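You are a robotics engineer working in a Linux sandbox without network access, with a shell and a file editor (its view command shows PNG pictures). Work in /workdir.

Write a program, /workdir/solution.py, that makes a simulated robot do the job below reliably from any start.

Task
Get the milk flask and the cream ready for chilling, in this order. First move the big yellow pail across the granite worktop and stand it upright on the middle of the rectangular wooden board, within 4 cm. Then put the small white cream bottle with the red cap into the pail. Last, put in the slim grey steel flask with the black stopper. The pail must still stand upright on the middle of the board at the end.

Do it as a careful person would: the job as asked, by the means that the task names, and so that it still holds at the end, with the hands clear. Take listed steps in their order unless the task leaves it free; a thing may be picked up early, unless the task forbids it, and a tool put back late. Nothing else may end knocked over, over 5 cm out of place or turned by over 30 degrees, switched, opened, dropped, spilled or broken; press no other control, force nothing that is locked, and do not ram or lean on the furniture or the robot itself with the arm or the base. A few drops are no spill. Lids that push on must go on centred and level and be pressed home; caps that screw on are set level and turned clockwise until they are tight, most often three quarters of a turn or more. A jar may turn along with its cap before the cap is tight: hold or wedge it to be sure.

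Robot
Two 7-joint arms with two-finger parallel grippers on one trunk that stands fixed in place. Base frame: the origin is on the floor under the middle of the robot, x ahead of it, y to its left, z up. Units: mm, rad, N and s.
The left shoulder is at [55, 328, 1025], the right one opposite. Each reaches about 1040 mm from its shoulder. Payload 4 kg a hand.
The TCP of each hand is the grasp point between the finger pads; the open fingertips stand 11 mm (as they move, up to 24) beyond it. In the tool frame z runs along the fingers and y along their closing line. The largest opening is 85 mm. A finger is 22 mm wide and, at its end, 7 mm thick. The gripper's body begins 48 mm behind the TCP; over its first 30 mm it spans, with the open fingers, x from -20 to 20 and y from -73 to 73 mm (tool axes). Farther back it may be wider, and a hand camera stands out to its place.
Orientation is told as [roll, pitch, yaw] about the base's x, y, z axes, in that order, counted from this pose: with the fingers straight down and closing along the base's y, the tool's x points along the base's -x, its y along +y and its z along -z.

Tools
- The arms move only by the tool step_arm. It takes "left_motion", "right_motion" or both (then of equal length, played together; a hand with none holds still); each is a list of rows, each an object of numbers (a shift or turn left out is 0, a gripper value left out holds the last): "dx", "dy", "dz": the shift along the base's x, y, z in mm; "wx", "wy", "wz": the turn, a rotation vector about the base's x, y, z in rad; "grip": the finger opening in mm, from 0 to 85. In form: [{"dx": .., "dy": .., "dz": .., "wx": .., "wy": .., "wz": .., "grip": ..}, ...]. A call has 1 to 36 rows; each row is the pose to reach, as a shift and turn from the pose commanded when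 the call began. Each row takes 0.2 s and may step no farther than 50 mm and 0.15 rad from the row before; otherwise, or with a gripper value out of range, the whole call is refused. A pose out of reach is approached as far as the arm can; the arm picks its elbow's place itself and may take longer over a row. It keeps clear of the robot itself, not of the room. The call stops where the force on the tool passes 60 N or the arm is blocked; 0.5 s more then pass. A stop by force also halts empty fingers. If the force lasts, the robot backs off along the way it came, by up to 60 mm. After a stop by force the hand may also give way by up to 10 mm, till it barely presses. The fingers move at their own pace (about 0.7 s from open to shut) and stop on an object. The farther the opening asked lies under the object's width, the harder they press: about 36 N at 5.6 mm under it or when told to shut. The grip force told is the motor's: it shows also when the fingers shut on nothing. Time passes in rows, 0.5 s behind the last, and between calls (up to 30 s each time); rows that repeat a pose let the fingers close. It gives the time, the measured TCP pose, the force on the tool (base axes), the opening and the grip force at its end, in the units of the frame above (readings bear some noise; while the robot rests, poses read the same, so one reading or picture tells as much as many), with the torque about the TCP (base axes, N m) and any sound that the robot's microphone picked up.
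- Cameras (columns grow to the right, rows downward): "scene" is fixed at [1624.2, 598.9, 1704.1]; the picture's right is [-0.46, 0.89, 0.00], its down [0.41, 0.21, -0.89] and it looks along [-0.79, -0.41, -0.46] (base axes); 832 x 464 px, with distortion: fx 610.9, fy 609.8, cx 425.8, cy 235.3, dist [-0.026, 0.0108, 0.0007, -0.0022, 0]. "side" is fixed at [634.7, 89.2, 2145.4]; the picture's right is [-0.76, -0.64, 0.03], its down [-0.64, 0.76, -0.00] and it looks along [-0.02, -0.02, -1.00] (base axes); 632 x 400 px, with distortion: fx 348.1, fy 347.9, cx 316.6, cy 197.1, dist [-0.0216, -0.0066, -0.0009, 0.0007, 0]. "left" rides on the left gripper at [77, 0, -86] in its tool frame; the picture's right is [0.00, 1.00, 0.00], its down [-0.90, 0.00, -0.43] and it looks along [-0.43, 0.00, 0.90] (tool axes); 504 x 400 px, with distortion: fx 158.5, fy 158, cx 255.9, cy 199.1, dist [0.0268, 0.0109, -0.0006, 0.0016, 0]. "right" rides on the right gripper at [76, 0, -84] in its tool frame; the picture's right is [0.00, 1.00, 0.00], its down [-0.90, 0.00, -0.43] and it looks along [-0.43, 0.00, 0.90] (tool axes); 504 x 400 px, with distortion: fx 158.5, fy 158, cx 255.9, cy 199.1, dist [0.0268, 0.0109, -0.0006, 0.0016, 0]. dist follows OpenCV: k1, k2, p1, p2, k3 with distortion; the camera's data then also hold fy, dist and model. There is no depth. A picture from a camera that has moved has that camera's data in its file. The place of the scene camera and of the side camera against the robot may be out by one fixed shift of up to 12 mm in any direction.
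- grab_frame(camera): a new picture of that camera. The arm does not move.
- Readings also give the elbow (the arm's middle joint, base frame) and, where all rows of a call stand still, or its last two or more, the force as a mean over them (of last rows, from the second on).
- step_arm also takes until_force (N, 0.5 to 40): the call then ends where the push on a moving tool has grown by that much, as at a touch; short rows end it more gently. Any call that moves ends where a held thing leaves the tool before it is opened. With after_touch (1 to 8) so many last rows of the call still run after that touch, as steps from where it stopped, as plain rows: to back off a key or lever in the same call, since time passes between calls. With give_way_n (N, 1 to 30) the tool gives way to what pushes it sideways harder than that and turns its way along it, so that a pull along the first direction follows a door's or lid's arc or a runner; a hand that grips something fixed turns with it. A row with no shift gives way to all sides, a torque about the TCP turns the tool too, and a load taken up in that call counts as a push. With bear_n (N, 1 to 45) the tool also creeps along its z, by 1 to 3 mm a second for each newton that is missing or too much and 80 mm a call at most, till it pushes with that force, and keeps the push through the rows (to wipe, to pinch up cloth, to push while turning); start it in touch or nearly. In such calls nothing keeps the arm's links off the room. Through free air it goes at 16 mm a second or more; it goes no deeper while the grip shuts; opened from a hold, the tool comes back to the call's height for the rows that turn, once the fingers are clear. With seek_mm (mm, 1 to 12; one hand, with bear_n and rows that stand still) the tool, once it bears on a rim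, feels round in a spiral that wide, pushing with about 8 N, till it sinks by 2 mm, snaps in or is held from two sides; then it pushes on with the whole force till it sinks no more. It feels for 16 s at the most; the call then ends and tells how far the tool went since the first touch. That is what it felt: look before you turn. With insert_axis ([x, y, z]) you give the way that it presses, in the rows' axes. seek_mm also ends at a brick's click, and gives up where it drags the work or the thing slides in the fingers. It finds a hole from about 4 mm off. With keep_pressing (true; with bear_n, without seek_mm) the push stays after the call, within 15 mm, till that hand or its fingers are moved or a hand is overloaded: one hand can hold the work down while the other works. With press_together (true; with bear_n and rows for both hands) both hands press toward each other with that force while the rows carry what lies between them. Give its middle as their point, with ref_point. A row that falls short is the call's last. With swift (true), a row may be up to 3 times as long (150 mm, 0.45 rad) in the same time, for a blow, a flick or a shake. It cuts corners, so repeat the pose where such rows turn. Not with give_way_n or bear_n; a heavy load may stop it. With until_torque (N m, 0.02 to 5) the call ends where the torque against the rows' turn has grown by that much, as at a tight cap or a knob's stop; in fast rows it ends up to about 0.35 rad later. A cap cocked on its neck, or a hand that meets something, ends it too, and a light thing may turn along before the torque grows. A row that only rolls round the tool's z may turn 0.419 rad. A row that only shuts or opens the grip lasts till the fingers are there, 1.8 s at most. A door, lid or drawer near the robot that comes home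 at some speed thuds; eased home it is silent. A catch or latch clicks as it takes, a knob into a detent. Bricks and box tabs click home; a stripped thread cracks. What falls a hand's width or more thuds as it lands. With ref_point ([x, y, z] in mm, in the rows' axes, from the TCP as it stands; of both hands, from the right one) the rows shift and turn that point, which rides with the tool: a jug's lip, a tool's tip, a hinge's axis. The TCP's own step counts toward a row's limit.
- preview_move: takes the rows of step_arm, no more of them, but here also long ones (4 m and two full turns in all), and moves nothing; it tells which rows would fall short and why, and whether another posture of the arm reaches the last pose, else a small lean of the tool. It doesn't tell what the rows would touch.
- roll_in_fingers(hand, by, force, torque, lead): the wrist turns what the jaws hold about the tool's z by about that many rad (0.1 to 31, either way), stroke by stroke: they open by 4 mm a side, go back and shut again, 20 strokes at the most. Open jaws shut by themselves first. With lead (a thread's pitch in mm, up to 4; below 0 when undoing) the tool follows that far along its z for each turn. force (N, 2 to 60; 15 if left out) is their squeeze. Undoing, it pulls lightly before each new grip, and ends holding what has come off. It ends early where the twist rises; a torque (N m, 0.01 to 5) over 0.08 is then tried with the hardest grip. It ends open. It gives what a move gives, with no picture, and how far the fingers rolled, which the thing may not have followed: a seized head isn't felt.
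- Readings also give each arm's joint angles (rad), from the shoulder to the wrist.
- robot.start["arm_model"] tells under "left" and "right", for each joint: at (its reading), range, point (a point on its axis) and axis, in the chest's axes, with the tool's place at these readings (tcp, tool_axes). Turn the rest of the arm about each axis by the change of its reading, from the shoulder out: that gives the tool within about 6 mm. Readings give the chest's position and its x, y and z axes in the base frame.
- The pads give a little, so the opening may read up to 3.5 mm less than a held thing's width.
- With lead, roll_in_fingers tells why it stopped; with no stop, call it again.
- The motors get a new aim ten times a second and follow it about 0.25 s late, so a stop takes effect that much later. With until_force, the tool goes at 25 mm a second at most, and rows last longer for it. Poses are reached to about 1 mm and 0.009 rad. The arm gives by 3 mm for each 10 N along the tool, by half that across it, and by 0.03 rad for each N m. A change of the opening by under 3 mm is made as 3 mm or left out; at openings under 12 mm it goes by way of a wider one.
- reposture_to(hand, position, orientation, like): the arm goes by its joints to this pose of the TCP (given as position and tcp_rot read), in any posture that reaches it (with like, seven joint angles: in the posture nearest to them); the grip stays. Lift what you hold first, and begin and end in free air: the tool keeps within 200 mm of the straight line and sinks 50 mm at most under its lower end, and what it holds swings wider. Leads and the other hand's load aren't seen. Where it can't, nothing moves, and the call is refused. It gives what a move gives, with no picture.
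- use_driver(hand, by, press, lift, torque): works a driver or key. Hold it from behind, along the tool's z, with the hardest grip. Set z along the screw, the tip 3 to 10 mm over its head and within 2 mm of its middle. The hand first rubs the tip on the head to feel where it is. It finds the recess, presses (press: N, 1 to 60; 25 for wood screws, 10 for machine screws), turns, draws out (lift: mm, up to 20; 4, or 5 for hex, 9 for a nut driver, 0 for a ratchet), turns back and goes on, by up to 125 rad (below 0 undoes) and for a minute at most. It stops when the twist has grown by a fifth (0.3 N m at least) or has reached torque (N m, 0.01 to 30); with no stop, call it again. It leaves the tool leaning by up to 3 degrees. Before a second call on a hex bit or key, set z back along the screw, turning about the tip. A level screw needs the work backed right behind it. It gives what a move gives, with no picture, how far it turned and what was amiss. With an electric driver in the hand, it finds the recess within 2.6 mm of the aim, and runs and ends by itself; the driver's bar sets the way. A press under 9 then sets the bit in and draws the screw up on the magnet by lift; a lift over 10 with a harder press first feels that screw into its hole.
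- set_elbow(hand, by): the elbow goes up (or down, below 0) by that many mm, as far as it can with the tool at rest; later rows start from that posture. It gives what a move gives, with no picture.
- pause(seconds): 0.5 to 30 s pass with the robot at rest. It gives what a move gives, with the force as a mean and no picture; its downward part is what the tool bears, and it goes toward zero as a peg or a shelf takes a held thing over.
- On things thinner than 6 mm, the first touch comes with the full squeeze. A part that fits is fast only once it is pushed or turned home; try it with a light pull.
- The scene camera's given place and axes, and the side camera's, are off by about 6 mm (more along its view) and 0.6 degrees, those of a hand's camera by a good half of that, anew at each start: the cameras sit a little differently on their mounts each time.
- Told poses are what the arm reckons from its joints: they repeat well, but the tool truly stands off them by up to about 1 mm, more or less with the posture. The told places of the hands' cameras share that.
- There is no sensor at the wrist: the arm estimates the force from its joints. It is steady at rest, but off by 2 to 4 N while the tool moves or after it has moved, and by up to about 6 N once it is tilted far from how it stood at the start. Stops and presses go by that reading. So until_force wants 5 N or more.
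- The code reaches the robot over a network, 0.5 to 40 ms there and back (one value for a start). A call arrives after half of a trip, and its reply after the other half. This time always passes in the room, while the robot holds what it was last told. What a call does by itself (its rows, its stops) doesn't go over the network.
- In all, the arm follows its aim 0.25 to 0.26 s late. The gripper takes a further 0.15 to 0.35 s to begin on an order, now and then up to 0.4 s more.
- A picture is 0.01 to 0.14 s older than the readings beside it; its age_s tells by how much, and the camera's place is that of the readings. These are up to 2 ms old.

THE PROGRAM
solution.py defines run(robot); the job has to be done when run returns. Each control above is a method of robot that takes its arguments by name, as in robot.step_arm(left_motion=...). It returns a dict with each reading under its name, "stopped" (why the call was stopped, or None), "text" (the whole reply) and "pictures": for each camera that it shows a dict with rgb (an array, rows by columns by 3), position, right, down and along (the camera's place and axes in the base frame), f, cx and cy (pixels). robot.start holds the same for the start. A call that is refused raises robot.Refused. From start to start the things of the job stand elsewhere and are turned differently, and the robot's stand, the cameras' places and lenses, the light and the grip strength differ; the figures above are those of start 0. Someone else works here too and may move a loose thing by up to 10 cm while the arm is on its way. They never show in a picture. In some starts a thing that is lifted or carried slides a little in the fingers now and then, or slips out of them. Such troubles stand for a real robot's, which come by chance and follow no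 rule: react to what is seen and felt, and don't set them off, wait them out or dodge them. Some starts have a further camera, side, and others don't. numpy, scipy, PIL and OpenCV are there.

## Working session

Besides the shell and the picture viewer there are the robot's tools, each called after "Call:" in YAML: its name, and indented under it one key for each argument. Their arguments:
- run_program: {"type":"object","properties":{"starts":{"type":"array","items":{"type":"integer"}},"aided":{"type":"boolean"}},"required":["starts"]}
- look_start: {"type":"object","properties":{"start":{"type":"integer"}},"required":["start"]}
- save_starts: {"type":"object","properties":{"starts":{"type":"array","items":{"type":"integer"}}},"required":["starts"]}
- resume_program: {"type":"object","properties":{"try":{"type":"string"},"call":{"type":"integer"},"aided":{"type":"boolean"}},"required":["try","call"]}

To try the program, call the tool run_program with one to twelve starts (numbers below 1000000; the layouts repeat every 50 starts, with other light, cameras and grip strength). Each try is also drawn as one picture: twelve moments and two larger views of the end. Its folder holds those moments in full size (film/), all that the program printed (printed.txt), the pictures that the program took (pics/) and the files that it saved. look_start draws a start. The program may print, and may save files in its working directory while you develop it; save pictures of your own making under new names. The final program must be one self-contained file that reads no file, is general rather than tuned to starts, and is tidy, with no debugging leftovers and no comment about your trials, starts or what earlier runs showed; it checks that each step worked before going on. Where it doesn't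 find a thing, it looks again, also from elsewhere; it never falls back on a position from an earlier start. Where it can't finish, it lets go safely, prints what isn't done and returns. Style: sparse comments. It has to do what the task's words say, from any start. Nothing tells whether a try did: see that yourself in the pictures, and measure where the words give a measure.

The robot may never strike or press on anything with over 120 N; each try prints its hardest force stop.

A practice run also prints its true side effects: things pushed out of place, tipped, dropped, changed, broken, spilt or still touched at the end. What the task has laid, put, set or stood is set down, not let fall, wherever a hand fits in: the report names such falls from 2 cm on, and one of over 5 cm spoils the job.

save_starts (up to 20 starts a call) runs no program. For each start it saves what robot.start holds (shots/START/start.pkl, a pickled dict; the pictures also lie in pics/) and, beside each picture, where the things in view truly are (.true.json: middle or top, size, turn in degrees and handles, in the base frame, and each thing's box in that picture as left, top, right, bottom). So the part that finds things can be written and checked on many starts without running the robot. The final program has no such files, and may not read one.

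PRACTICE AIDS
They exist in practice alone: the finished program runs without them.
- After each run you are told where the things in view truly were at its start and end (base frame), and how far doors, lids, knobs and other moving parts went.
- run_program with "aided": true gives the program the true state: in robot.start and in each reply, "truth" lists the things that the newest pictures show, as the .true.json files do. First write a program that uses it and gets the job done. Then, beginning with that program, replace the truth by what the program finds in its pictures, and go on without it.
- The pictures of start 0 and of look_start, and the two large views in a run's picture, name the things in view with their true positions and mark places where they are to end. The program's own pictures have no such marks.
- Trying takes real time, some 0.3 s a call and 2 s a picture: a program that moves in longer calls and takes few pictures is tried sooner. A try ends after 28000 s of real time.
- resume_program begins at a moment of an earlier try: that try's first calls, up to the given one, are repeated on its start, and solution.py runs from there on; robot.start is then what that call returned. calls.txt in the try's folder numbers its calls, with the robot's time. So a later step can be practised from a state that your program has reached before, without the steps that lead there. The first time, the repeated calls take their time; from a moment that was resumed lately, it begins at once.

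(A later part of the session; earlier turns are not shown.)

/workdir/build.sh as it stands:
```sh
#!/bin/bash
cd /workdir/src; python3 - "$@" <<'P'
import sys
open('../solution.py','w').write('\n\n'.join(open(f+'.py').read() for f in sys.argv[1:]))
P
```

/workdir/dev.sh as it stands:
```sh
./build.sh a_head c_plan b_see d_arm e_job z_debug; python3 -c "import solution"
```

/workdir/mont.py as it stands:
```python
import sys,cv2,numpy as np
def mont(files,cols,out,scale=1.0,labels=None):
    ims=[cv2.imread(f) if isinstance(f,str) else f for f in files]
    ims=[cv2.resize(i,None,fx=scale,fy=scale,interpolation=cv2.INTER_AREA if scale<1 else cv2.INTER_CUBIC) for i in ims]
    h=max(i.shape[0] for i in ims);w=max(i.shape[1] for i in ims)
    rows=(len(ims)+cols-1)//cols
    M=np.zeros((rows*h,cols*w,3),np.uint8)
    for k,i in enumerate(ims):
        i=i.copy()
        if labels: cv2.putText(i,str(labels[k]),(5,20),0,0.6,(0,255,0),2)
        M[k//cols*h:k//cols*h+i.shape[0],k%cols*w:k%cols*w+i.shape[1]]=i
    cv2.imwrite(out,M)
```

```bash
cd /workdir; grep -v "vote" runs/016_start108/log.txt | head -62 | cut -c1-170; echo; grep -B8 -A4 TROUBLE runs/016_start135/log.txt | cut -c1-200; echo; head -1 runs/016_start105/log.txt; grep "vote\|SURVEY" runs/016_start105/log.txt | awk '{if ($1=="SURVEY") print $2; else printf "%s %s, ", substr($1,1,1), $NF}'
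```

```text
cams ['scene', 'right', 'left', 'side']
mount [ 1.5  1.1  8.3 -0.  -3.3  2.1] 1245 1583
mount [ 3.2  0.1  5.1  2.8  3.  10.6] 1105 1514
SURVEY f16 t52 off 272 bucke [658. 329.] e[ 1. -1.] woode [820. 111.] e[ 1. -0.] cream [ 800. -248.] e[ 1. -1.] steel [ 828. -369.] e[-2. -1.]
  spout lead 42.15
haul left 0.87 1 [ -98. -118.] [821.  111.4 916. ] spout err 1.0
    track f18 bucke [ 2. -3.] 0.48
    track f19 bucke [ 4. -6.] 0.26
TROUBLE the pail has moved 71.5
SURVEY f23 t79 off 271 bucke [658. 329.] e[ 1. -1.] woode [819. 110.] e[-0. -1.] cream [ 799. -248.] e[-0. -1.] steel [ 828. -370.] e[-2. -2.]
  spout lead 39.44
haul left 0.87 1 [ -98. -118.] [820.2 110.8 916. ] spout err 1.0
    track f25 bucke [ 2. -3.] 0.6
    track f26 bucke [ 5. -6.] 0.28
TROUBLE the pail has moved 97.6
SURVEY f30 t105 off 272 bucke [658. 329.] e[ 1. -1.] woode [819. 110.] e[ 0. -1.] cream [ 799. -248.] e[-0. -1.] steel [ 828. -369.] e[-2. -1.]
  spout lead 37.69
haul left 0.87 1 [ -95. -115.] [820. 111. 916.] spout err 4.0
    track f32 bucke [ 9. -6.] 0.28
TROUBLE the pail has moved 122.0
SURVEY f36 t131 off 271 bucke [658. 328.] e[ 1. -2.] woode [819. 110.] e[ 0. -1.] cream [ 798. -248.] e[-1. -1.] steel [ 828. -370.] e[-2. -2.]
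  spout lead 34.32
haul left 0.87 1 [ -95. -115.] [820.1 111.1 916. ] spout err 4.0
    track f38 bucke [-2.  3.] 0.33
    track f39 bucke [ 4. -5.] 0.29
TROUBLE the pail has moved 150.3
SURVEY f43 t158 off 271 bucke [658. 329.] e[ 1. -1.] woode [819. 110.] e[-0. -1.] cream [ 799. -248.] e[-0. -1.] steel [ 828. -370.] e[-2. -2.]
  spout lead 40.53
haul left 0.87 1 [ -98. -118.] [819.6 111.2 916. ] spout err 1.0
    track f45 bucke [ 1. -2.] 0.58
    track f46 bucke [ 5. -6.] 0.27
TROUBLE the pail has moved 176.9
SURVEY f50 t185 off 271 bucke [658. 329.] e[ 1. -1.] woode [819. 111.] e[-0. -0.] cream [ 799. -248.] e[-0. -1.] steel [ 828. -370.] e[-2. -2.]
  spout lead 38.41
haul left 0.87 1 [ -98. -118.] [819.7 111.8 916. ] spout err 1.0
    track f52 bucke [ 1. -1.] 0.39
    track f53 bucke [ 3. -5.] 0.39
    track f54 bucke [ 1. -5.] 0.49
    over [815.0, 113.0, 1093.0] tilt 1 958.0 op 10.1 F [ 0.2  0.2 -2.6]
  down [ 0.   0.3 -0.1]
TROUBLE the left hand did not get there (out of reach) 227.8
SURVEY f62 t236 off 4 bucke [817. 109.] e[-2. -1.] woode [819. 113.] e[-0.  2.] cream [ 799. -248.] e[-0. -1.] steel [ 828. -369.] e[-2. -1.]
carry cream bottle right pitch 43 skews 0 0 [ 671.3 -205.3  900. ] merit 16 RELAY
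    track f67 cream [-2. -1.] 0.98
    track f68 cream [-1. -1.] 0.98
    track f69 cream [-0. -1.] 0.97
    track f70 cream [-1. -1.] 0.95
  down None [0.2 0.1 5. ]
SURVEY f74 t283 off 5 bucke [817. 109.] e[-2. -1.] woode [819. 113.] e[0. 2.] cream [ 669. -206.] e[-1. -1.] steel [ 827. -369.] e[-3. -1.]
carry cream bottle left pitch 47 skews 0 0 [853.8  68.  920. ] merit 18 STOW
    track f75 cream [ 2. -0.] 0.98
    track f76 cream [0. 0.] 0.98
    track f77 cream [1. 0.] 0.98
    track f78 cream [ 1. -0.] 0.78
    track f82 bucke [ 1. -3.] 0.69
    over [779.0, 92.0, 1295.0] tilt 9 1206.0 op 33.3 F [-0.4  1.2 -1.2]
  down None [-0.6 -0.4  6.2]
SURVEY f87 t338 off 5 bucke [817. 109.] e[-2. -1.] woode [819. 113.] e[-0.  2.] cream [845.  71.] e[-3.  2.] steel [ 829. -369.] e[-1. -1.]
carry steel flask right pitch 35 skews 0 0 [832.2 155.5 920. ] merit 18 STOW
    track f88 steel [-1. -1.] 0.78
    track f89 steel [-0. -2.] 0.72
    track f90 steel [ 1. -1.] 0.85

  board vote 1.99
  spout lead 30.94
haul left 0.7 1 [-125. -125.] [948.1 170.  916. ] spout err 3.0
    track f85 bucke [-2. -6.] 0.8
    track f86 bucke [-2. -5.] 0.69
    track f87 bucke [-1. -6.] 0.68
  board vote 1.11
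    over [941.0, 152.0, 1065.0] tilt 11 900.0 op 14.4 F [-0.9  0.5 -8.9]
TROUBLE the left hand did not get there (out of reach) 371.0
PUT BACK None
  pail vote 2.46
  board vote 1.45
   cream bottle vote 1.22

cams ['scene', 'right', 'left', 'side']
p 2.3, b 1.91, c 2.5, s 1.59, f16
b 2.41, b 0.81, p 2.71, b 0.82, c 2.4, s 1.67, f28
p 2.51, b 0.92, c 1.6, s 2.56, f41
p 2.73, b 0.68, c 1.57, s 2.38, f54
b 1.06, b 0.51, p 2.66, b 0.75, c 1.6, s 2.36, f67
b 0.97, b 0.51, p 2.48, b 0.76, c 1.44, s 2.29, f80
b 1.05, b 0.51, p 2.42, b 0.8, c 1.5, s 2.34, f93
b 1.05, b 0.48, p 2.54, b 0.78, c 1.5, s 2.34, f106
b 0.98, b 0.51, p 2.52, b 0.7, c 1.46, s 2.34, f119
b 1.02, b 0.43, p 2.65, b 0.73, c 1.48, s 2.36, f132
b 0.9, b 0.55, p 2.69, b 0.79, c 1.45, s 2.32, f145
b 0.94, b 0.45, p 2.62, b 0.67, c 1.5, s 2.3, f158
b 0.83, b 0.5, p 2.71, b 0.72, c 1.56, s 2.32, f171
b 0.97, b 0.54, p 2.71, b 0.72, c 1.53, s 2.39, f184
p 2.48, b 0.87, c 1.33, s 1.16, f197
b 1.34, b 0.69, p 2.58, b 0.74, c 1.34, s 1.15, f210
```

```bash
cd /workdir && cat src/a_head.py && cat src/e_job.py
```

```text
"""Stand the yellow pail on the wooden board, then put the cream bottle and the steel flask into it.

Lengths are in mm. A pose is [x, y, z, heading, pitch, roll] of the TCP: pitch counts down from
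level, and at roll 0 the fingers close sideways with the hand camera on top.
"""
import contextlib
import functools
import itertools
import math
from dataclasses import dataclass, replace

import cv2
import numpy as np
from scipy import ndimage
from scipy.optimize import least_squares
from scipy.spatial.transform import Rotation, Slerp

WORKTOP = 900.0
BOARD_SIZE = (300.0, 200.0)
BOARD_TOP = WORKTOP + 16.0
PAIL_HEIGHT, PAIL_FLOOR = 265.0, 4.0
PAIL_FOOT, PAIL_RIM = 101.0, 133.0
PAIL_TAPER = 0.11

HANDS = ("left", "right")
WRIST, UPPER_ARM, FOREARM = 309.5, 421.0, 314.0
REACH = 729.0
UP = np.array([0.0, 0.0, 1.0])
TOOL_DOWN = np.diag([-1.0, 1.0, -1.0])


@dataclass(frozen=True)
class Bottle:
    name: str
    cap_colour: str
    radius: float
    shoulder: float
    cap_radius: float
    cap_foot: float
    height: float
    grip_height: float
    grip_lead: float  # how far beyond the TCP the cap is held
    opening: float


CREAM = Bottle("cream bottle", "red", 31.0, 128.0, 17.0, 155.0, 171.0, 164.0, 10.0, 64.0)
FLASK = Bottle("steel flask", "black", 37.0, 200.0, 34.0, 216.0, 238.0, 226.0, 2.0, 85.0)


class Trouble(Exception):
    """A step did not work; it may be tried again after a fresh look."""


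def direction(angle):
    angle = np.asarray(angle, float)
    return np.stack([np.cos(angle), np.sin(angle), np.zeros_like(angle)], -1)


def bearing(vector):
    return np.arctan2(vector[..., 1], vector[..., 0])


def span(a, b):
    """Distance seen from above."""
    return np.linalg.norm(np.asarray(a)[..., :2] - np.asarray(b)[..., :2], axis=-1)


def wrap(angle):
    return (angle + math.pi) % (2 * math.pi) - math.pi


def at_height(point, z):
    return np.array([point[0], point[1], z], float)


def axes_of(poses):
    heading, pitch, roll = (np.asarray(poses)[..., i, None] for i in (3, 4, 5))
    ahead = direction(heading[..., 0])
    z = ahead * np.cos(pitch) - UP * np.sin(pitch)
    x = ahead * np.sin(pitch) + UP * np.cos(pitch)
    y = np.cross(z, x)
    return np.stack([x * np.cos(roll) + y * np.sin(roll), y * np.cos(roll) - x * np.sin(roll), z], -1)


def pose_of(position, axes):
    pose = np.array([*position, bearing(axes[:, 2]), -math.asin(np.clip(axes[2, 2], -1, 1)), 0.0])
    pose[5] = math.atan2(axes[:, 0] @ axes_of(pose)[:, 1], axes[:, 0] @ axes_of(pose)[:, 0])
    return pose


def shifted(pose, shift):
    return np.asarray(pose) + np.concatenate([shift, np.zeros(3)])


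def polyline(corners, step=12.0):
    """Points along straight legs; angles (all but the first three numbers) count 200 mm a radian."""
    corners = np.array(corners, float)
    corners[:, 3:] = np.unwrap(corners[:, 3:], axis=0)
    points = [corners[:1]]
    for a, b in zip(corners, corners[1:]):
        length = np.linalg.norm((b - a)[:3]) + 200 * np.linalg.norm((b - a)[3:])
        points.append(np.linspace(a, b, math.ceil(length / step) + 1)[1:])
    return np.concatenate(points)
# ---------------------------------------------------------------- the job

TOUCH = 11.0


class Job:
    def __init__(self, robot):
        self.robot = robot
        self.readings = dict(robot.start)
        self.arms = [Arm(robot, name, self.readings) for name in HANDS]
        self.eyes = Eyes(robot, self.arms)
        self.views = []
        self.board = self.pail = None
        self.feet = {}
        self.stowed = set()
        self.corrections = 0
        self.relays = {CREAM: 0, FLASK: 0}

    @property
    def scene(self):
        return Scene(self.pail, dict(self.feet))

    def nearest_arm(self, place):
        return min(self.arms, key=lambda arm: span(arm.shoulder, place))

    def pail_goal(self):
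        """The board's middle, or a little short of it where the arm could not reach into the pail there."""
        shoulder = self.nearest_arm(self.board).shoulder
        short = np.interp(span(shoulder, self.board), [830, 870, 910], [0, 20, 26])
        return at_height(self.board, BOARD_TOP) - short * direction(bearing(self.board - shoulder))

    def pail_placed(self):
        shoulder = self.nearest_arm(self.board).shoulder
        too_far = span(shoulder, self.pail) > max(span(shoulder, self.pail_goal()), 845) + 10
        fussy = self.corrections < 1 and not self.stowed
        return span(self.pail, self.board) < (35 if fussy else 38) and not (too_far and fussy)

    def look_at(self, arm, place, stand_off=170, sides=(0,)):
        """Adds views of a place, taken from above the things on the worktop."""
        distance = np.clip(span(place, arm.shoulder) - stand_off, 370, 680)
        for side in sides:
            arm.fly(arm.lookout(bearing(place - arm.shoulder) + side / distance, distance))
            self.views.append(self.eyes.view(arm.name))
        arm.park()

    def seek(self, name, finder, last_seen=None):
        """Tries the views at hand, then adds views from elsewhere until the finder is sure."""
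        guess, sure = finder(self.views)
        places = [place for place in (last_seen, guess, self.board) if place is not None]
        looks = [(self.nearest_arm(place), place, side) for side in (0, -120, 120) for place in places]
        looks += [(arm, arm.post[:3], side) for side in (-200, 200) for arm in self.arms]
        while not sure:
            if not looks:
                raise Trouble(f"the {name} is nowhere to be seen standing")
            arm, place, side = looks.pop(0)
            self.look_at(arm, place, sides=(side,))
            guess, sure = finder(self.views)
        return guess

    def survey(self):
        self.views = self.eyes.all_views()
        pail = self.seek("pail", lambda views: find_pail(views, self.board), self.pail)
        for bottle in self.stowed:
            self.feet[bottle] = self.feet[bottle] + pail - self.pail
        self.pail = pail
        self.eyes.align(self.views, pail)
        self.board = self.seek("board", lambda views: find_board(views, pail), self.board)
        if self.stowed:
            self.look_at(self.nearest_arm(pail), pail)
        for bottle in (CREAM, FLASK):
            finder = functools.partial(find_bottle, bottle=bottle, board=self.board, pail=pail)
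            if bottle not in self.stowed:
                self.feet[bottle] = self.seek(bottle.name, finder, self.feet.get(bottle))
                continue
            for within in (PAIL_FOOT, math.inf):
                foot, sure = finder(self.views, within=within)
                if sure:
                    self.feet[bottle] = foot
                    break
        self.stowed = {bottle for bottle, foot in self.feet.items() if self.scene.in_pail(foot)}
        debug_survey(self)

    def find_spots(self, bottle):
        """Free places on the worktop near the board, no farther back than the board is."""
        place = (self.board + self.feet[bottle]) / 2
        for arm in self.arms:
            if span(arm.shoulder, place) < REACH + WRIST:
                self.look_at(arm, place, 320, (-90, 60))
        spots = free_spots(self.views, place, self.board)
        depth = np.min([span(np.vstack([spots[:, :3], self.board]), arm.shoulder) for arm in self.arms], axis=0)
        return spots[depth[:-1] < max(depth[-1], 800) + 40]

    def grip_pail(self, haul):
        arm, foot = haul.arm, self.pail
        arm.grip(50)
        for height in (130, 55, 0):
            pose = shifted(haul.pose(foot, haul.azimuth), height * (UP + PAIL_TAPER * direction(haul.azimuth)))
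            if height > 100:
                arm.fly(pose)
            else:
                arm.follow(arm.path(pose), 14, until_force=TOUCH)
            seen, merit = refine([self.eyes.view(arm.name)], pail_match, foot, (6, 6, 0))
            debug_track('bucket', seen, merit)
            if merit < 0.3 or span(seen, foot) > 13:
                raise Trouble("the pail has moved")
            if arm.pose[2] > pose[2] + 6:
                raise Trouble("the fingers did not get over the pail's rim")
            foot = foot + (seen - foot) * 0.4 * (height > 0)
        arm.grip(0)
        arm.trail = [arm.pose]
        if not 3 < arm.opening < 18:
            raise Trouble("the fingers missed the pail's rim")
        return foot

    def move_pail(self):
        self.corrections += span(self.pail, self.board) < 40
        self.look_at(self.nearest_arm(self.board), self.board, 230)
        self.board = self.seek("board", lambda views: find_board(views, self.pail), self.board)
        spout = self.seek("pail's spout", lambda views: find_spout(views, self.pail), self.pail)
        goal = self.pail_goal()
        outside = {bottle: foot for bottle, foot in self.feet.items() if bottle not in self.stowed}
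        haul = plan_haul(self.arms, self.pail, bearing(spout - self.pail), goal, outside)
        log('haul', haul.arm.name, haul.pitch, haul.sense, np.degrees([haul.azimuth, haul.goal_azimuth]), goal, 'spout err', np.degrees(wrap(bearing(spout - self.pail) - np.radians(TRUTH['bucket']['yaw'] + 90))) if TRUTH else '')
        arm, foot = haul.arm, self.grip_pail(haul)
        hanging = [*at_height(foot, WORKTOP + PAIL_LIFT), haul.azimuth]
        arm.travel(arm.path(*[haul.pose(place, haul.azimuth, True) for place in (foot + 14 * UP, hanging[:3])]), 10)
        for _ in range(3):
            goal = self.pail_goal()
            way = np.linspace(hanging, [*at_height(goal, hanging[2]), haul.goal_azimuth], 20)
            arm.travel(within_reach(arm.shoulder, [haul.pose(step[:3], step[3], True) for step in way]), 18)
            hanging = way[-1]
            board, sure = find_board(self.eyes.all_views(), hanging[:3])
            debug_note(arm, 'bucket', 'over')
            if not sure or span(board, self.board) < 20:
                break
            self.board = board
        down = haul.pose(goal, haul.goal_azimuth)
        arm.travel(arm.path(haul.pose(goal + 16 * UP, haul.goal_azimuth, True), shifted(down, 8 * UP)), 8)
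        arm.follow(arm.path(shifted(down, -9 * UP)), 3, until_force=TOUCH)
        log('  down', arm.pose[:3] - down[:3])
        arm.grip(44)
        clear = shifted(down, 25 * UP)
        arm.travel(arm.path(clear, backed_off(clear, 70)), 15)
        arm.park()

    def pick(self, carry):
        arm, bottle = carry.arm, carry.bottle
        foot, match = self.feet[bottle], functools.partial(cap_match, bottle=bottle, pail=self.pail)
        arm.grip(bottle.opening)
        for back in (150, 90, 45, 0):
            pose = backed_off(holding(arm.shoulder, bottle, foot, carry.grip_skew, carry.pitch)[0], back)
            if back > 100:
                arm.fly(pose)
            else:
                arm.travel(arm.path(pose), 15)
            seen, merit = refine([self.eyes.view(arm.name)], match, foot, (5, 5, 0))
            debug_track(bottle.name, seen, merit)
            if merit < 0.3 or span(seen, foot) > (18 if back else 9):
                raise Trouble(f"the {bottle.name} has moved")
            foot = seen if back else foot
        self.feet[bottle] = foot
        arm.grip(0)
        arm.trail = [arm.pose]
        if abs(arm.opening - 2 * bottle.cap_radius + 1) > 6:
            raise Trouble(f"the fingers missed the {bottle.name}")
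        feet = polyline([foot, foot + UP * LIFT], 5)
        arm.travel(holding(arm.shoulder, bottle, feet, carry.grip_skew, carry.pitch)[0], 12)

    def carry(self, carry):
        arm, bottle, into_pail = carry.arm, carry.bottle, self.scene.in_pail(carry.goal)
        log('carry', bottle.name, arm.name, 'pitch %.0f skews %.0f %.0f' % tuple(np.degrees([carry.pitch, carry.grip_skew, carry.goal_skew])), carry.goal, 'merit %.0f' % carry.merit, 'STOW' if into_pail else 'RELAY')
        self.pick(carry)
        poses, _ = carry_route(carry, self.scene)
        top = len(poses) - 1 - np.argmax(poses[::-1, 2] > poses[:, 2].max() - 8)
        arm.travel(poses[:top + 1], 22)
        if into_pail:
            seen, merit = refine(self.eyes.all_views(), pail_match, self.pail, (6, 6, 0))
            debug_track('bucket', seen, merit); debug_note(arm, bottle.name, 'over')
            if merit < 0.3 or span(seen, self.pail) > 14:
                raise Trouble("the pail has moved")
        end = holding(arm.shoulder, bottle, carry.goal + UP * np.array([[15], [-4]]), carry.goal_skew, carry.pitch)[0]
        if not arm.follow(np.vstack([poses[top:], end[:1]]), 14, until_force=TOUCH):
            arm.follow(end[1:], 3, until_force=TOUCH)
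        log('  down', self.readings['stopped'], arm.pose[:3] - end[1, :3])
        if arm.loaded and arm.off(end[1]) > 30:
            raise Trouble(f"the {bottle.name} met something on its way down")
        arm.grip(min(2 * bottle.cap_radius + 18, 85))
        self.feet[bottle] = carry.goal
        if into_pail:
            self.stowed.add(bottle)
        else:
            self.relays[bottle] += 1
        arm.travel(arm.path(backed_off(arm.pose, 150)), 18)
        arm.park()

    def plan(self, bottle, later):
        follower = FLASK if bottle == CREAM and FLASK not in self.stowed else None
        return plan_bottle(self.arms, bottle, follower, lambda: self.find_spots(bottle), self.scene, later,
                           6 * self.relays[bottle])

    def early_carry(self):
        """The Carry, if any, that fetches a bottle from where the pail is about to block the way to it."""
        goal = self.pail_goal()
        for bottle, foot in self.feet.items():
            if span(foot, goal) < 300 and bottle not in self.stowed and not self.relays[bottle]:
                later = Scene(goal + 10 * direction(bearing(foot - goal)), dict(self.feet))
                carry = self.plan(bottle, later)
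                if not later.in_pail(carry.goal):
                    return carry
        return None

    def next_step(self):
        """Looks, and does the first thing that is still to do; true once all is done."""
        self.survey()
        if not self.pail_placed():
            carry = self.early_carry()
            if carry:
                self.carry(carry)
            else:
                self.move_pail()
            return False
        for bottle in (CREAM, FLASK):
            if bottle not in self.stowed:
                self.carry(self.plan(bottle, self.scene))
                return False
        return True

    def recover(self):
        """Puts back what a hand still holds, along the way that it came, and withdraws."""
        for arm in self.arms:
            if arm.off(arm.post) > 20:
                self.readings.update(self.robot.pause(seconds=1.0))
                if arm.loaded:
                    log('PUT BACK', arm.follow(np.array(arm.trail[::-1]), 14, until_force=15))
                arm.grip(np.clip(arm.opening + 20, 44, 85))
                arm.follow(arm.path(backed_off(arm.pose, 120)), 15)
                with contextlib.suppress(Trouble):
                    arm.park()

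    def undone(self):
        placed = self.board is not None and span(self.pail, self.board) < 40
        return ["the pail is not on the middle of the board"] * (not placed) + [
            f"the {bottle.name} is not in the pail" for bottle in (CREAM, FLASK) if bottle not in self.stowed]

    def run(self):
        for arm in self.arms:
            try:
                self.eyes.mounts[arm.name] = mounting_error([self.eyes.view(arm.name) for _ in arm.unfold()])
            except Trouble as trouble:
                print(f"Going on with the {arm.name} camera as told: {trouble}.")
        troubles = []
        for _ in range(24):
            try:
                if self.next_step():
                    print("Done: the pail stands on the board with the cream and the flask in it.")
                    return
                troubles = []
            except Trouble as trouble:
                print(f"Looking again: {trouble}.")
                log("TROUBLE", trouble, self.readings['t'])
                troubles.append(trouble)
                self.recover()
                if len(troubles) > 6 or debug_hopeless(troubles):
                    break
        print("Not done:", "; ".join(self.undone() or ["the result could not be checked"]) + ".")


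def run(robot):
    Job(debug_robot(robot)).run()
```

```bash
cd /workdir && cat src/b_see.py
```

```text
# ---------------------------------------------------------------- seeing

AZIMUTHS = np.radians(np.arange(0, 360, 3))


def ramp(value, zero, one):
    return np.clip((value - zero) / (one - zero), 0, 1)


def blur(image, sigma):
    return cv2.GaussianBlur(image.astype(np.float32), (0, 0), sigma)


def remounted(position, axes, mount):
    """A camera's place and axes, corrected by a shift (mm) and a turn (mrad) in its own axes."""
    return position + axes @ mount[:3], axes @ Rotation.from_rotvec(mount[3:] / 1000).as_matrix()


class View:
    """One picture, split into layers that tell how much each pixel looks like a material."""

    def __init__(self, camera, picture, mount, robot_spheres):
        self.camera, self.picture, self.on_hand = camera, picture, camera in HANDS
        told = np.column_stack([picture["right"], picture["down"], picture["along"]])
        self.position, self.axes = remounted(picture["position"], told, mount)
        self.clear = self.unblocked(*robot_spheres)
        self.colour = blur(picture["rgb"], 0.7)
        fullness = np.minimum(self.colour / np.maximum(blur(self.colour, 2).max((0, 1)), 230), 1)
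        raw = 3 + self.colour * (1 + 0.8 * fullness ** 13)  # the camera compresses highlights
        top = raw.max(2)
        greyish = (self.clear > 0) & (top > 60) & (top < 260) & (raw.min(2) > 0.65 * top)
        greys = raw[greyish] if greyish.sum() > 500 else raw.reshape(-1, 3)
        level = greys.mean(1, keepdims=True)
        red, green, blue = np.moveaxis(raw / np.median(greys / level, axis=0) / np.median(level), -1, 0)
        light, warm, cool = (red + green + blue) / 3, green / red, blue / green
        burnt = ramp(fullness[..., 0], 0.9, 0.97)
        neutral = ramp(np.maximum(np.abs(red - green), np.abs(green - blue)) / (light + 0.3), 0.2, 0.1)
        grain = np.sqrt(blur((light - blur(light, 2)) ** 2, 1.5))
        self.light = light
        self.layers = {
            "yellow": ramp(cool, 0.66, 0.5) * ramp(warm + 0.2 * burnt, 0.62, 0.7) * ramp(warm - 0.3 * burnt, 1.04, 0.98)
            * ramp(light, 0.15, 0.25),
            "wood": ramp(cool, 0.52, 0.6) * ramp(cool, 0.9, 0.8) * ramp(warm + 0.25 * burnt, 0.72, 0.78)
            * ramp(warm - 0.15 * burnt, 0.97, 0.92) * ramp(light, 0.4, 0.55),
            "red": ramp(warm, 0.7, 0.42) * ramp(cool, 1.5, 1.25) * ramp(cool, 0.55, 0.7) * ramp(red, 0.45, 0.7),
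            "white": ramp(blue, 0.95, 1.3) * ramp(warm, 0.6, 0.8) * ramp(cool, 0.72, 0.85),
            "black": ramp(light, 0.68, 0.42),
            "steel": neutral * ramp(light, 0.25, 0.4) * ramp(light, 1.2, 0.95) * ramp(grain, 0.1, 0.05),
        }

    def pixels(self, points):
        local = (points - self.position) @ self.axes
        x, y = (local[..., i] / np.maximum(local[..., 2], 1) for i in (0, 1))
        k1, k2, p1, p2, k3 = self.picture.get("dist", np.zeros(5))
        r2 = np.minimum(x * x + y * y, 5 if self.on_hand else 1.5)
        gain = 1 + r2 * (k1 + r2 * (k2 + r2 * k3)) + 2 * (p1 * np.clip(y, -3, 3) + p2 * np.clip(x, -3, 3))
        column = self.picture["f"] * (x * gain + p2 * r2) + self.picture["cx"]
        row = self.picture.get("fy", self.picture["f"]) * (y * gain + p1 * r2) + self.picture["cy"]
        return np.clip(np.stack([column, row], -1), -3000, 3000)

    def precision(self, place):
        return 1 / (1 + (span(self.position, place) / 450) ** 2) if self.on_hand else 0.08

    def features(self):
        """Rays to distinctive points, in the camera's axes, and their descriptors."""
        p = self.picture
        grey = cv2.cvtColor(np.array(p["rgb"], np.uint8), cv2.COLOR_RGB2GRAY)
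        mask = cv2.erode(self.clear.astype(np.uint8), np.ones((9, 9)))
        points, descriptors = cv2.SIFT_create(contrastThreshold=0.02).detectAndCompute(grey, mask)
        if len(points) < 10:
            return None
        lens = np.array([[p["f"], 0, p["cx"]], [0, p.get("fy", p["f"]), p["cy"]], [0, 0, 1]])
        pixels = np.array([[point.pt] for point in points]) - 0.25  # SIFT's pixel grid is offset
        flat = cv2.undistortPoints(pixels, lens, np.array(p.get("dist", np.zeros(5)), float))[:, 0]
        rays = np.column_stack([flat, np.ones(len(flat))])
        return rays / np.linalg.norm(rays, axis=1, keepdims=True), descriptors

    def unblocked(self, centres, radii):
        """One where the robot does not stand in the picture."""
        mask = np.ones(self.picture["rgb"].shape[:2], np.float32)
        turns = np.linspace(0, 2 * math.pi, 12, endpoint=False)[:, None]
        for centre, radius in zip(centres, radii + (5 if self.on_hand else 18)):
            ray = centre - self.position
            if ray @ self.axes[:, 2] > radius:
                across = np.cross(ray, self.axes[:, 0])
                across /= np.linalg.norm(across)
                ring = np.cos(turns) * across + np.sin(turns) * np.cross(across, ray) / np.linalg.norm(ray)
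                cv2.fillConvexPoly(mask, self.pixels(centre + radius * ring).astype(np.int32), 0)
        if self.on_hand:
            mask[round(self.picture["cy"] + 0.56 * self.picture["f"]):] = 0
        return mask

    @staticmethod
    def read(image, pixels):
        return ndimage.map_coordinates(image, [pixels[..., 1], pixels[..., 0]], order=1)

    def sees(self, points, pail):
        """One for the points that are in the picture and not hidden by the robot or the pail's wall."""
        seen = self.read(self.clear, self.pixels(points))
        if pail is None:
            return seen
        ray = self.position - points
        to_rim = np.clip((pail[2] + PAIL_HEIGHT - points[..., 2:]) / np.maximum(ray[..., 2:], 1), 0, 1)
        inside = []
        for part in np.linspace(0, 1, 6):
            passing = points + part * to_rim * ray
            inside.append(span(passing, pail) < PAIL_FOOT + 0.135 * (passing[..., 2] - pail[2]))
        return seen * (np.all(inside, 0) | ~np.any(inside, 0))

    def cover(self, layer, points, pail=None):
        """How much the visible ones of these points look like a material, and the share that is visible."""
        seen = self.sees(points, pail)
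        return (seen * self.read(self.layers[layer], self.pixels(points))).sum(-1) / (seen.sum(-1) + 0.1), seen.mean(-1)

    def contrast(self, layer, loop, margin, pail=None):
        """How well a material fills a closed outline and ends there, and the share of the outline that is visible."""
        corners = self.pixels(loop)
        sides = np.roll(corners, -1, -2) - corners
        middles, length = corners + sides / 2, np.linalg.norm(sides, axis=-1) + 1e-6
        outward = np.stack([sides[..., 1], -sides[..., 0]], -1)
        outward *= np.sign((outward * middles).sum((-1, -2), keepdims=True)) / length[..., None]
        outward *= 1.2 + margin * self.picture["f"] / np.linalg.norm(loop - self.position, axis=-1, keepdims=True)
        inner, outer = middles - outward, middles + outward
        weight = np.linalg.norm(np.roll(loop, -1, -2) - loop, axis=-1) * self.picture["f"]
        weight = np.minimum(length, weight / np.linalg.norm(loop - self.position, axis=-1))
        seen = self.sees((loop + np.roll(loop, -1, -2)) / 2, pail) * self.read(self.clear, inner) * self.read(self.clear, outer)
        step = self.read(self.layers[layer], inner) - self.read(self.layers[layer], outer)
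        return (weight * seen * step).sum(-1) / ((weight * seen).sum(-1) + 1), (weight * seen).sum(-1) / weight.sum(-1)

    def outline(self, feet, low, high, lip=0.0, count=12):
        """The outline of an upright cone between two (height, radius) circles, as a loop of points for each foot."""
        (z0, r0), (z1, r1) = low, high
        eye = self.position - feet
        shrink = np.maximum(eye[..., 2] - z1, 1) / np.maximum(eye[..., 2] - z0, 2)
        half = np.arccos(np.clip((r1 - shrink * r0) / ((1 - shrink) * span(self.position, feet) + 1e-6), -1, 1))[..., None]
        arc, side = np.linspace(0, 1, 2 * count), np.linspace(0, 1, count // 2 + 2)[1:-1]
        angles = np.concatenate([half + arc * (2 * math.pi - 2 * half), -half + 0 * side,
                                 half * np.linspace(-1, 1, count), half + 0 * side], -1)
        rise = np.where(half > 0, np.concatenate([1 + 0 * arc, side[::-1], np.zeros(count), side]), 1)[..., None]
        radius = r0 + rise * (r1 - r0) + lip * (rise == 1)
        return feet[..., None, :] + radius * direction(angles + bearing(eye)[..., None]) + UP * (z0 + rise * (z1 - z0))

    def face(self, feet, radius, heights, angles=(-0.6, 0, 0.6)):
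        """Points on the side of an upright cylinder that is turned to the camera."""
        angle, height = (grid.ravel() for grid in np.meshgrid(angles, heights))
        return feet[..., None, :] + radius * direction(bearing(self.position - feet)[..., None] + angle) + UP * height[:, None]


def pail_match(view, feet, margin):
    loop = view.outline(feet, (2, PAIL_FOOT), (PAIL_HEIGHT - 2, PAIL_RIM - 2), 6.5, 12 if margin > 8 else 24)
    return view.contrast("yellow", loop, margin)


def board_match(view, places, margin, pail):
    """A place is the board's x, y and turn."""
    along, across = direction(places[..., 2, None]), direction(places[..., 2, None] + math.pi / 2)
    middle, (length, width) = places[..., None, :] * [1, 1, 0], BOARD_SIZE
    edges = []
    for out, depth, size in ((along, length, width), (across, width, length), (-along, length, width), (-across, width, length)):
        edge = middle + out * depth / 2 + np.cross(UP, out) * np.arange(-size / 2, size / 2 + 1, 25)[:, None]
        facing = ((view.position - edge) * out).sum(-1, keepdims=True) > 0
        edges.append(edge + UP * np.where(facing, WORKTOP + 3, BOARD_TOP))
    return view.contrast("wood", np.concatenate(edges, -2), margin, pail)


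def cap_match(view, feet, margin, bottle, pail):
    loop = view.outline(feet, (bottle.cap_foot, bottle.cap_radius), (bottle.height, bottle.cap_radius))
    return view.contrast(bottle.cap_colour, loop, min(margin, bottle.cap_radius / 3), pail)


def bottle_match(view, feet, margin, bottle, pail):
    """The cap has to stand out, be of one colour, and sit on the right kind of body."""
    edge, seen = cap_match(view, feet, margin, bottle, pail)
    filled, _ = view.cover(bottle.cap_colour, view.face(feet, bottle.cap_radius / 2, [bottle.height - 3], range(6)), pail)
    if bottle == CREAM:
        body, shown = view.cover("white", view.face(feet, 27, [132], (-0.9, 0, 0.9)), pail)
    else:
        body, shown = view.cover("steel", view.face(feet, bottle.radius, [40, 80, 120, 160]), pail)
        shown = shown * ramp(span(view.position, feet) / (view.position[2] - feet[..., 2]), 0.1, 0.3)
    if pail is not None:
        shown = shown * (span(feet, pail) > PAIL_FOOT)  # in the pail everything is tinted
    return 1.3 * edge * filled * (1 - 0.6 * shown * (1 - body)), seen


def support(views, match, places, margin):
    """For each view how much it speaks for or against a thing being at these places."""
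    votes = []
    for view in views:
        score, seen = match(view, places, margin)
        votes.append((np.clip(score, 0 if view.on_hand else 0.15, 1) - 0.3) * ramp(seen, 0.05, 0.5))
    return np.array(votes)


def refine(views, match, place, steps, margin=2.0):
    """The best place nearby on ever finer grids, and how well it matches."""
    offsets = np.array(list(itertools.product(*[np.arange(-3, 4) * step if step else [0] for step in steps])))
    for scale in (1, 0.4, 0.15):
        places = place + scale * offsets
        scores, seen = np.moveaxis([match(view, places, max(margin, scale * steps[0])) for view in views], 1, 0)
        weights = seen.mean(1, keepdims=True) * [[view.precision(place)] for view in views]
        merit = (scores * weights).sum(0) / (weights.sum() + 0.01)
        place = np.average(places, axis=0, weights=ramp(merit, merit.max() - 0.03, merit.max()))
    return place, merit.max()


def search_grid(step):
    """Places all over the part of the room that the job can be in."""
    return np.stack(np.meshgrid(np.arange(100, 1150, step), np.arange(-800, 950, step), [WORKTOP], indexing="ij"), -1)[:, :, 0]


def search(views, match, places, worthwhile, step):
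    """The place on a grid that the views agree on best, each within its mounting error, and their vote for it."""
    if not worthwhile.any():
        return None, 0.0
    total = np.zeros(worthwhile.shape)
    for view, votes in zip(views, support(views, match, places[worthwhile], 0.7 * step)):
        chart = np.full(worthwhile.shape, -0.3)
        chart[worthwhile] = votes
        size = 2 * round((8 if view.on_hand else 22) / step) + 1
        total += 0.8 * ndimage.maximum_filter(chart, (size, size, 1)[:chart.ndim]) + 0.2 * chart
    best = np.unravel_index(total.argmax(), total.shape)
    return places[best], total[best]


def glimpses(views, layer, points, pail=None):
    """In how many views a material shows at these points."""
    return sum(np.multiply(*view.cover(layer, points, pail)) for view in views)


def find_pail(views, board):
    """Like the other finders, returns the best guess and whether it is sure."""
    places = search_grid(20)
    places[..., 2] = ground(places, board, None)
    worthwhile = glimpses(views, "yellow", places[..., None, :] + UP * [[100], [200]]) > 0.7
    foot, vote = search(views, pail_match, places, worthwhile, 20)
    log('  pail vote', vote)
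    if vote < 0.9:
        return foot, False
    return refine(views, pail_match, foot, (8, 8, 0))[0], True


def spout_evidence(view, pail):
    """For each of AZIMUTHS how much the rim's edge bulges there, and a white grip shows on the opposite side."""
    foot = refine([view], pail_match, pail, (6, 6, 0))[0]
    out, radii = direction(AZIMUTHS)[:, None], np.arange(110, 170)
    pixels = view.pixels(foot + out * radii[:, None] + UP * (PAIL_HEIGHT - 2))
    colour = np.array([view.read(channel, pixels) for channel in np.moveaxis(view.colour, -1, 0)])
    red, green, blue = np.roll(colour, 2, -1) - np.roll(colour, -2, -1)
    yellow = ndimage.maximum_filter1d(np.roll(view.read(view.layers["yellow"], pixels), 4, -1), 5)
    edge = np.maximum(np.maximum(red + green, green - blue), 0) * yellow
    edge *= view.read(view.clear, pixels)[:, 22:42].min(1, keepdims=True) / (edge.max(1, keepdims=True) + 20)
    sharp = ramp(np.linalg.norm(pixels[:, 40] - pixels[:, 30], axis=-1), 1.5, 5)

    def along(outline):
        return (sharp * view.read(edge, np.stack(np.broadcast_arrays(outline - radii[0], np.arange(len(AZIMUTHS))), -1))).sum(-1)

    circles = np.array(list(itertools.product(range(-9, 10), range(-9, 10), range(134, 143))))
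    circles = circles @ (direction(AZIMUTHS) + UP).T
    circle = circles[along(circles).argmax()]
    bulge = along(circle + 9.5 * np.exp(-(wrap(AZIMUTHS - AZIMUTHS[:, None]) / 0.24) ** 2)) - along(circle)

    def whiteness(radius, lengths):
        points = foot - radius * out + np.array(lengths)[:, None] * np.cross(UP, out) + UP * (PAIL_HEIGHT - 28)
        return view.cover("white", points, foot)

    grip, shown = whiteness(147, np.linspace(-33, 33, 9))
    around = np.maximum(whiteness(170, np.linspace(-40, 40, 9))[0], whiteness(147, [-66, -58, 58, 66])[0])
    return bulge + 5 * shown * (grip ** 2 * (1 - around ** 2) - 0.5 * (1 - grip))


def find_spout(views, pail):
    evidence = sum(spout_evidence(view, pail) for view in views)
    azimuth = AZIMUTHS[evidence.argmax()]
    lead = evidence.max() - evidence[np.abs(wrap(AZIMUTHS - azimuth)) > 0.35].max()
    log('  spout lead', lead)
    return pail + PAIL_RIM * direction(azimuth), lead > (5 if len(views) < 7 else 1)


def find_board(views, pail):
    grid = search_grid(20)
    nearby = np.concatenate([radius * direction(np.arange(12) * math.pi / 6) for radius in (60, 120)])
    worthwhile = glimpses(views, "wood", grid[..., None, :] + nearby, pail) > 0.15
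    places = np.repeat(grid[:, :, None], 15, axis=2)
    places[..., 2] = np.arange(15) * math.pi / 15
    match = functools.partial(board_match, pail=pail)
    place, vote = search(views, match, places, np.repeat(worthwhile[..., None], 15, axis=2), 20)
    log('  board vote', vote)
    if vote < 0.6:
        return place, False
    return refine(views, match, place, (8, 8, 0.05))[0], True


def ground(places, board, pail):
    """The height at which a thing stands at these places."""
    height = np.full(places.shape[:-1], WORKTOP)
    if board is not None:
        offset = (places - board) * [1, 1, 0]
        on_board = [np.abs(offset @ direction(board[2] + k * math.pi / 2)) < BOARD_SIZE[k] / 2 for k in (0, 1)]
        height = np.where(np.all(on_board, 0), BOARD_TOP, height)
    return height if pail is None else np.where(span(places, pail) < PAIL_FOOT, pail[2] + PAIL_FLOOR, height)


def find_bottle(views, bottle, board, pail, within=math.inf):
    places = search_grid(7)
    places[..., 2] = ground(places, board, pail)
    worthwhile = glimpses(views, bottle.cap_colour, places[..., None, :] + UP * bottle.grip_height, pail) > 0.4
    match = functools.partial(bottle_match, bottle=bottle, pail=pail)
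    foot, vote = search(views, match, places, worthwhile & (span(places, pail) < within), 7)
    log('  ', bottle.name, 'vote', vote)
    if vote < 0.3 or (vote < 0.85 and span(foot, pail) > PAIL_FOOT):
        return foot, False
    return refine(views, match, foot, (4, 4, 0))[0], True


def bare_worktop(views, places):
    """Where hand views agree on a speckled surface at the worktop's height, with no cord or plug on it."""
    photos, slopes, clear = [], [], []
    for view in views:
        pixels = view.pixels(places)
        photos.append(view.read(view.light, pixels))
        clear.append(view.read(view.clear, pixels))
        a, b = np.gradient(blur(photos[-1], 1) / (blur(photos[-1], 10) + 0.25))
        gain = clear[-1] / np.sqrt(blur(a * a + b * b, 2) + 1e-4)
        slopes.append(np.stack([a, b, 0.7 * (a + b), 0.7 * (a - b)], -1) * gain[..., None])
    agreement = np.zeros(np.shape(photos))
    for (i, j), shift in itertools.product(itertools.combinations(range(len(views)), 2), np.ndindex(3, 3)):
        alike = blur(slopes[i] * np.roll(slopes[j], np.subtract(shift, 1), (0, 1)), 3.5).min(-1)
        agreement[[i, j]] = np.maximum(agreement[[i, j]], alike)
    trust = [ramp(blur(alike, 5), 0.05, 0.25) ** 2 * seen + 1e-4 for alike, seen in zip(agreement, clear)]
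    photo = np.average([p * blur(t, 15) / blur(p * t + 1e-6, 15) for p, t in zip(photos, trust)], 0,
                       [t / np.linalg.norm(places - view.position, axis=-1) ** 6 for t, view in zip(trust, views)])
    bare = (blur(agreement.max(0), 2) > 0.14) & (blur(photo, 3.5) < 1.28)
    for end in np.round(10 * direction(np.arange(16) * math.pi / 16)[:, :2]).astype(int):
        line = cv2.line(np.zeros((21, 21), np.uint8), (10 - end).tolist(), (10 + end).tolist(), 1)
        bare &= cv2.dilate(photo, line) > 0.82
    debug_image('bare', np.clip(photo * 140, 0, 255) * (0.4 + 0.6 * bare))
    return bare


def free_spots(views, middle, board):
    """Rows of x, y, z and the radius of bare worktop round that place."""
    side = np.arange(-450, 450, 2.5)
    places = np.stack(np.meshgrid(middle[0] + side, middle[1] + side, [WORKTOP], indexing="ij"), -1)[:, :, 0]
    bare = bare_worktop([view for view in views if view.on_hand], places) & (ground(places, board, None) == WORKTOP)
    radius = 2.5 * ndimage.distance_transform_edt(bare) - 5
    spots = np.dstack([places, radius])[20:-20:3, 20:-20:3].reshape(-1, 4)
    return spots[spots[:, 3] > CREAM.radius]


def mounting_error(views):
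    """The correction of a hand camera that makes the rays to the same point meet, from whatever pose."""
    features = [(view, *found) for view in views if (found := view.features())]
    pairs = []
    for (one, rays, looks), (other, other_rays, other_looks) in itertools.combinations(features, 2):
        pairs += [((one.position, other.position), (one.axes, other.axes), (rays[a.queryIdx], other_rays[a.trainIdx]))
                  for a, b in cv2.BFMatcher().knnMatch(looks, other_looks, 2) if a.distance < 0.75 * b.distance]
    mount = np.zeros(6)
    if len(pairs) < 100:
        return mount
    positions, axes, rays = map(np.array, zip(*pairs))

    def misses(mount):
        eyes, turned = remounted(positions, axes, mount)
        sights = np.einsum("nkij,nkj->nki", turned, rays)
        normals = np.cross((eyes[:, 1] - eyes[:, 0])[:, None], sights)
        return 160 * (normals[:, 0] * sights[:, 1]).sum(-1) / np.linalg.norm(normals, axis=(1, 2))

    for gate in (8, 2.5, 1):
        good = np.abs(misses(mount)) < gate
        mount = least_squares(lambda x: np.append(misses(x)[good], 0.1 * x), mount, loss="cauchy", f_scale=gate / 6).x
    log('mount', mount, good.sum(), len(good))
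    return mount * (good.sum() > 100 and np.abs(mount).max() < 20)


class Eyes:
    def __init__(self, robot, arms):
        self.robot, self.arms = robot, arms
        self.mounts = {camera: np.zeros(6) for camera in (*robot.start["pictures"], *HANDS)}

    def view(self, camera):
        spheres = [arm_spheres(arm.shoulder, arm.pose, arm.opening, arm.reading("elbow")) for arm in self.arms]
        spheres += [([arm.reading("position")], [0.6 * arm.opening]) for arm in self.arms if arm.loaded]
        picture = self.robot.grab_frame(camera=camera)["pictures"][camera]
        return View(camera, picture, self.mounts[camera], [np.concatenate(part) for part in zip(*spheres)])

    def all_views(self):
        return [self.view(camera) for camera in self.mounts]

    def align(self, views, pail):
        """Shifts the fixed cameras so that they see the pail where the hand cameras do."""
        for view in views:
            foot, merit = refine([view], pail_match, pail, (8, 8, 0))
            if merit > 0.5 and not view.on_hand:
                self.mounts[view.camera][:3] += (pail - foot) @ view.axes
```

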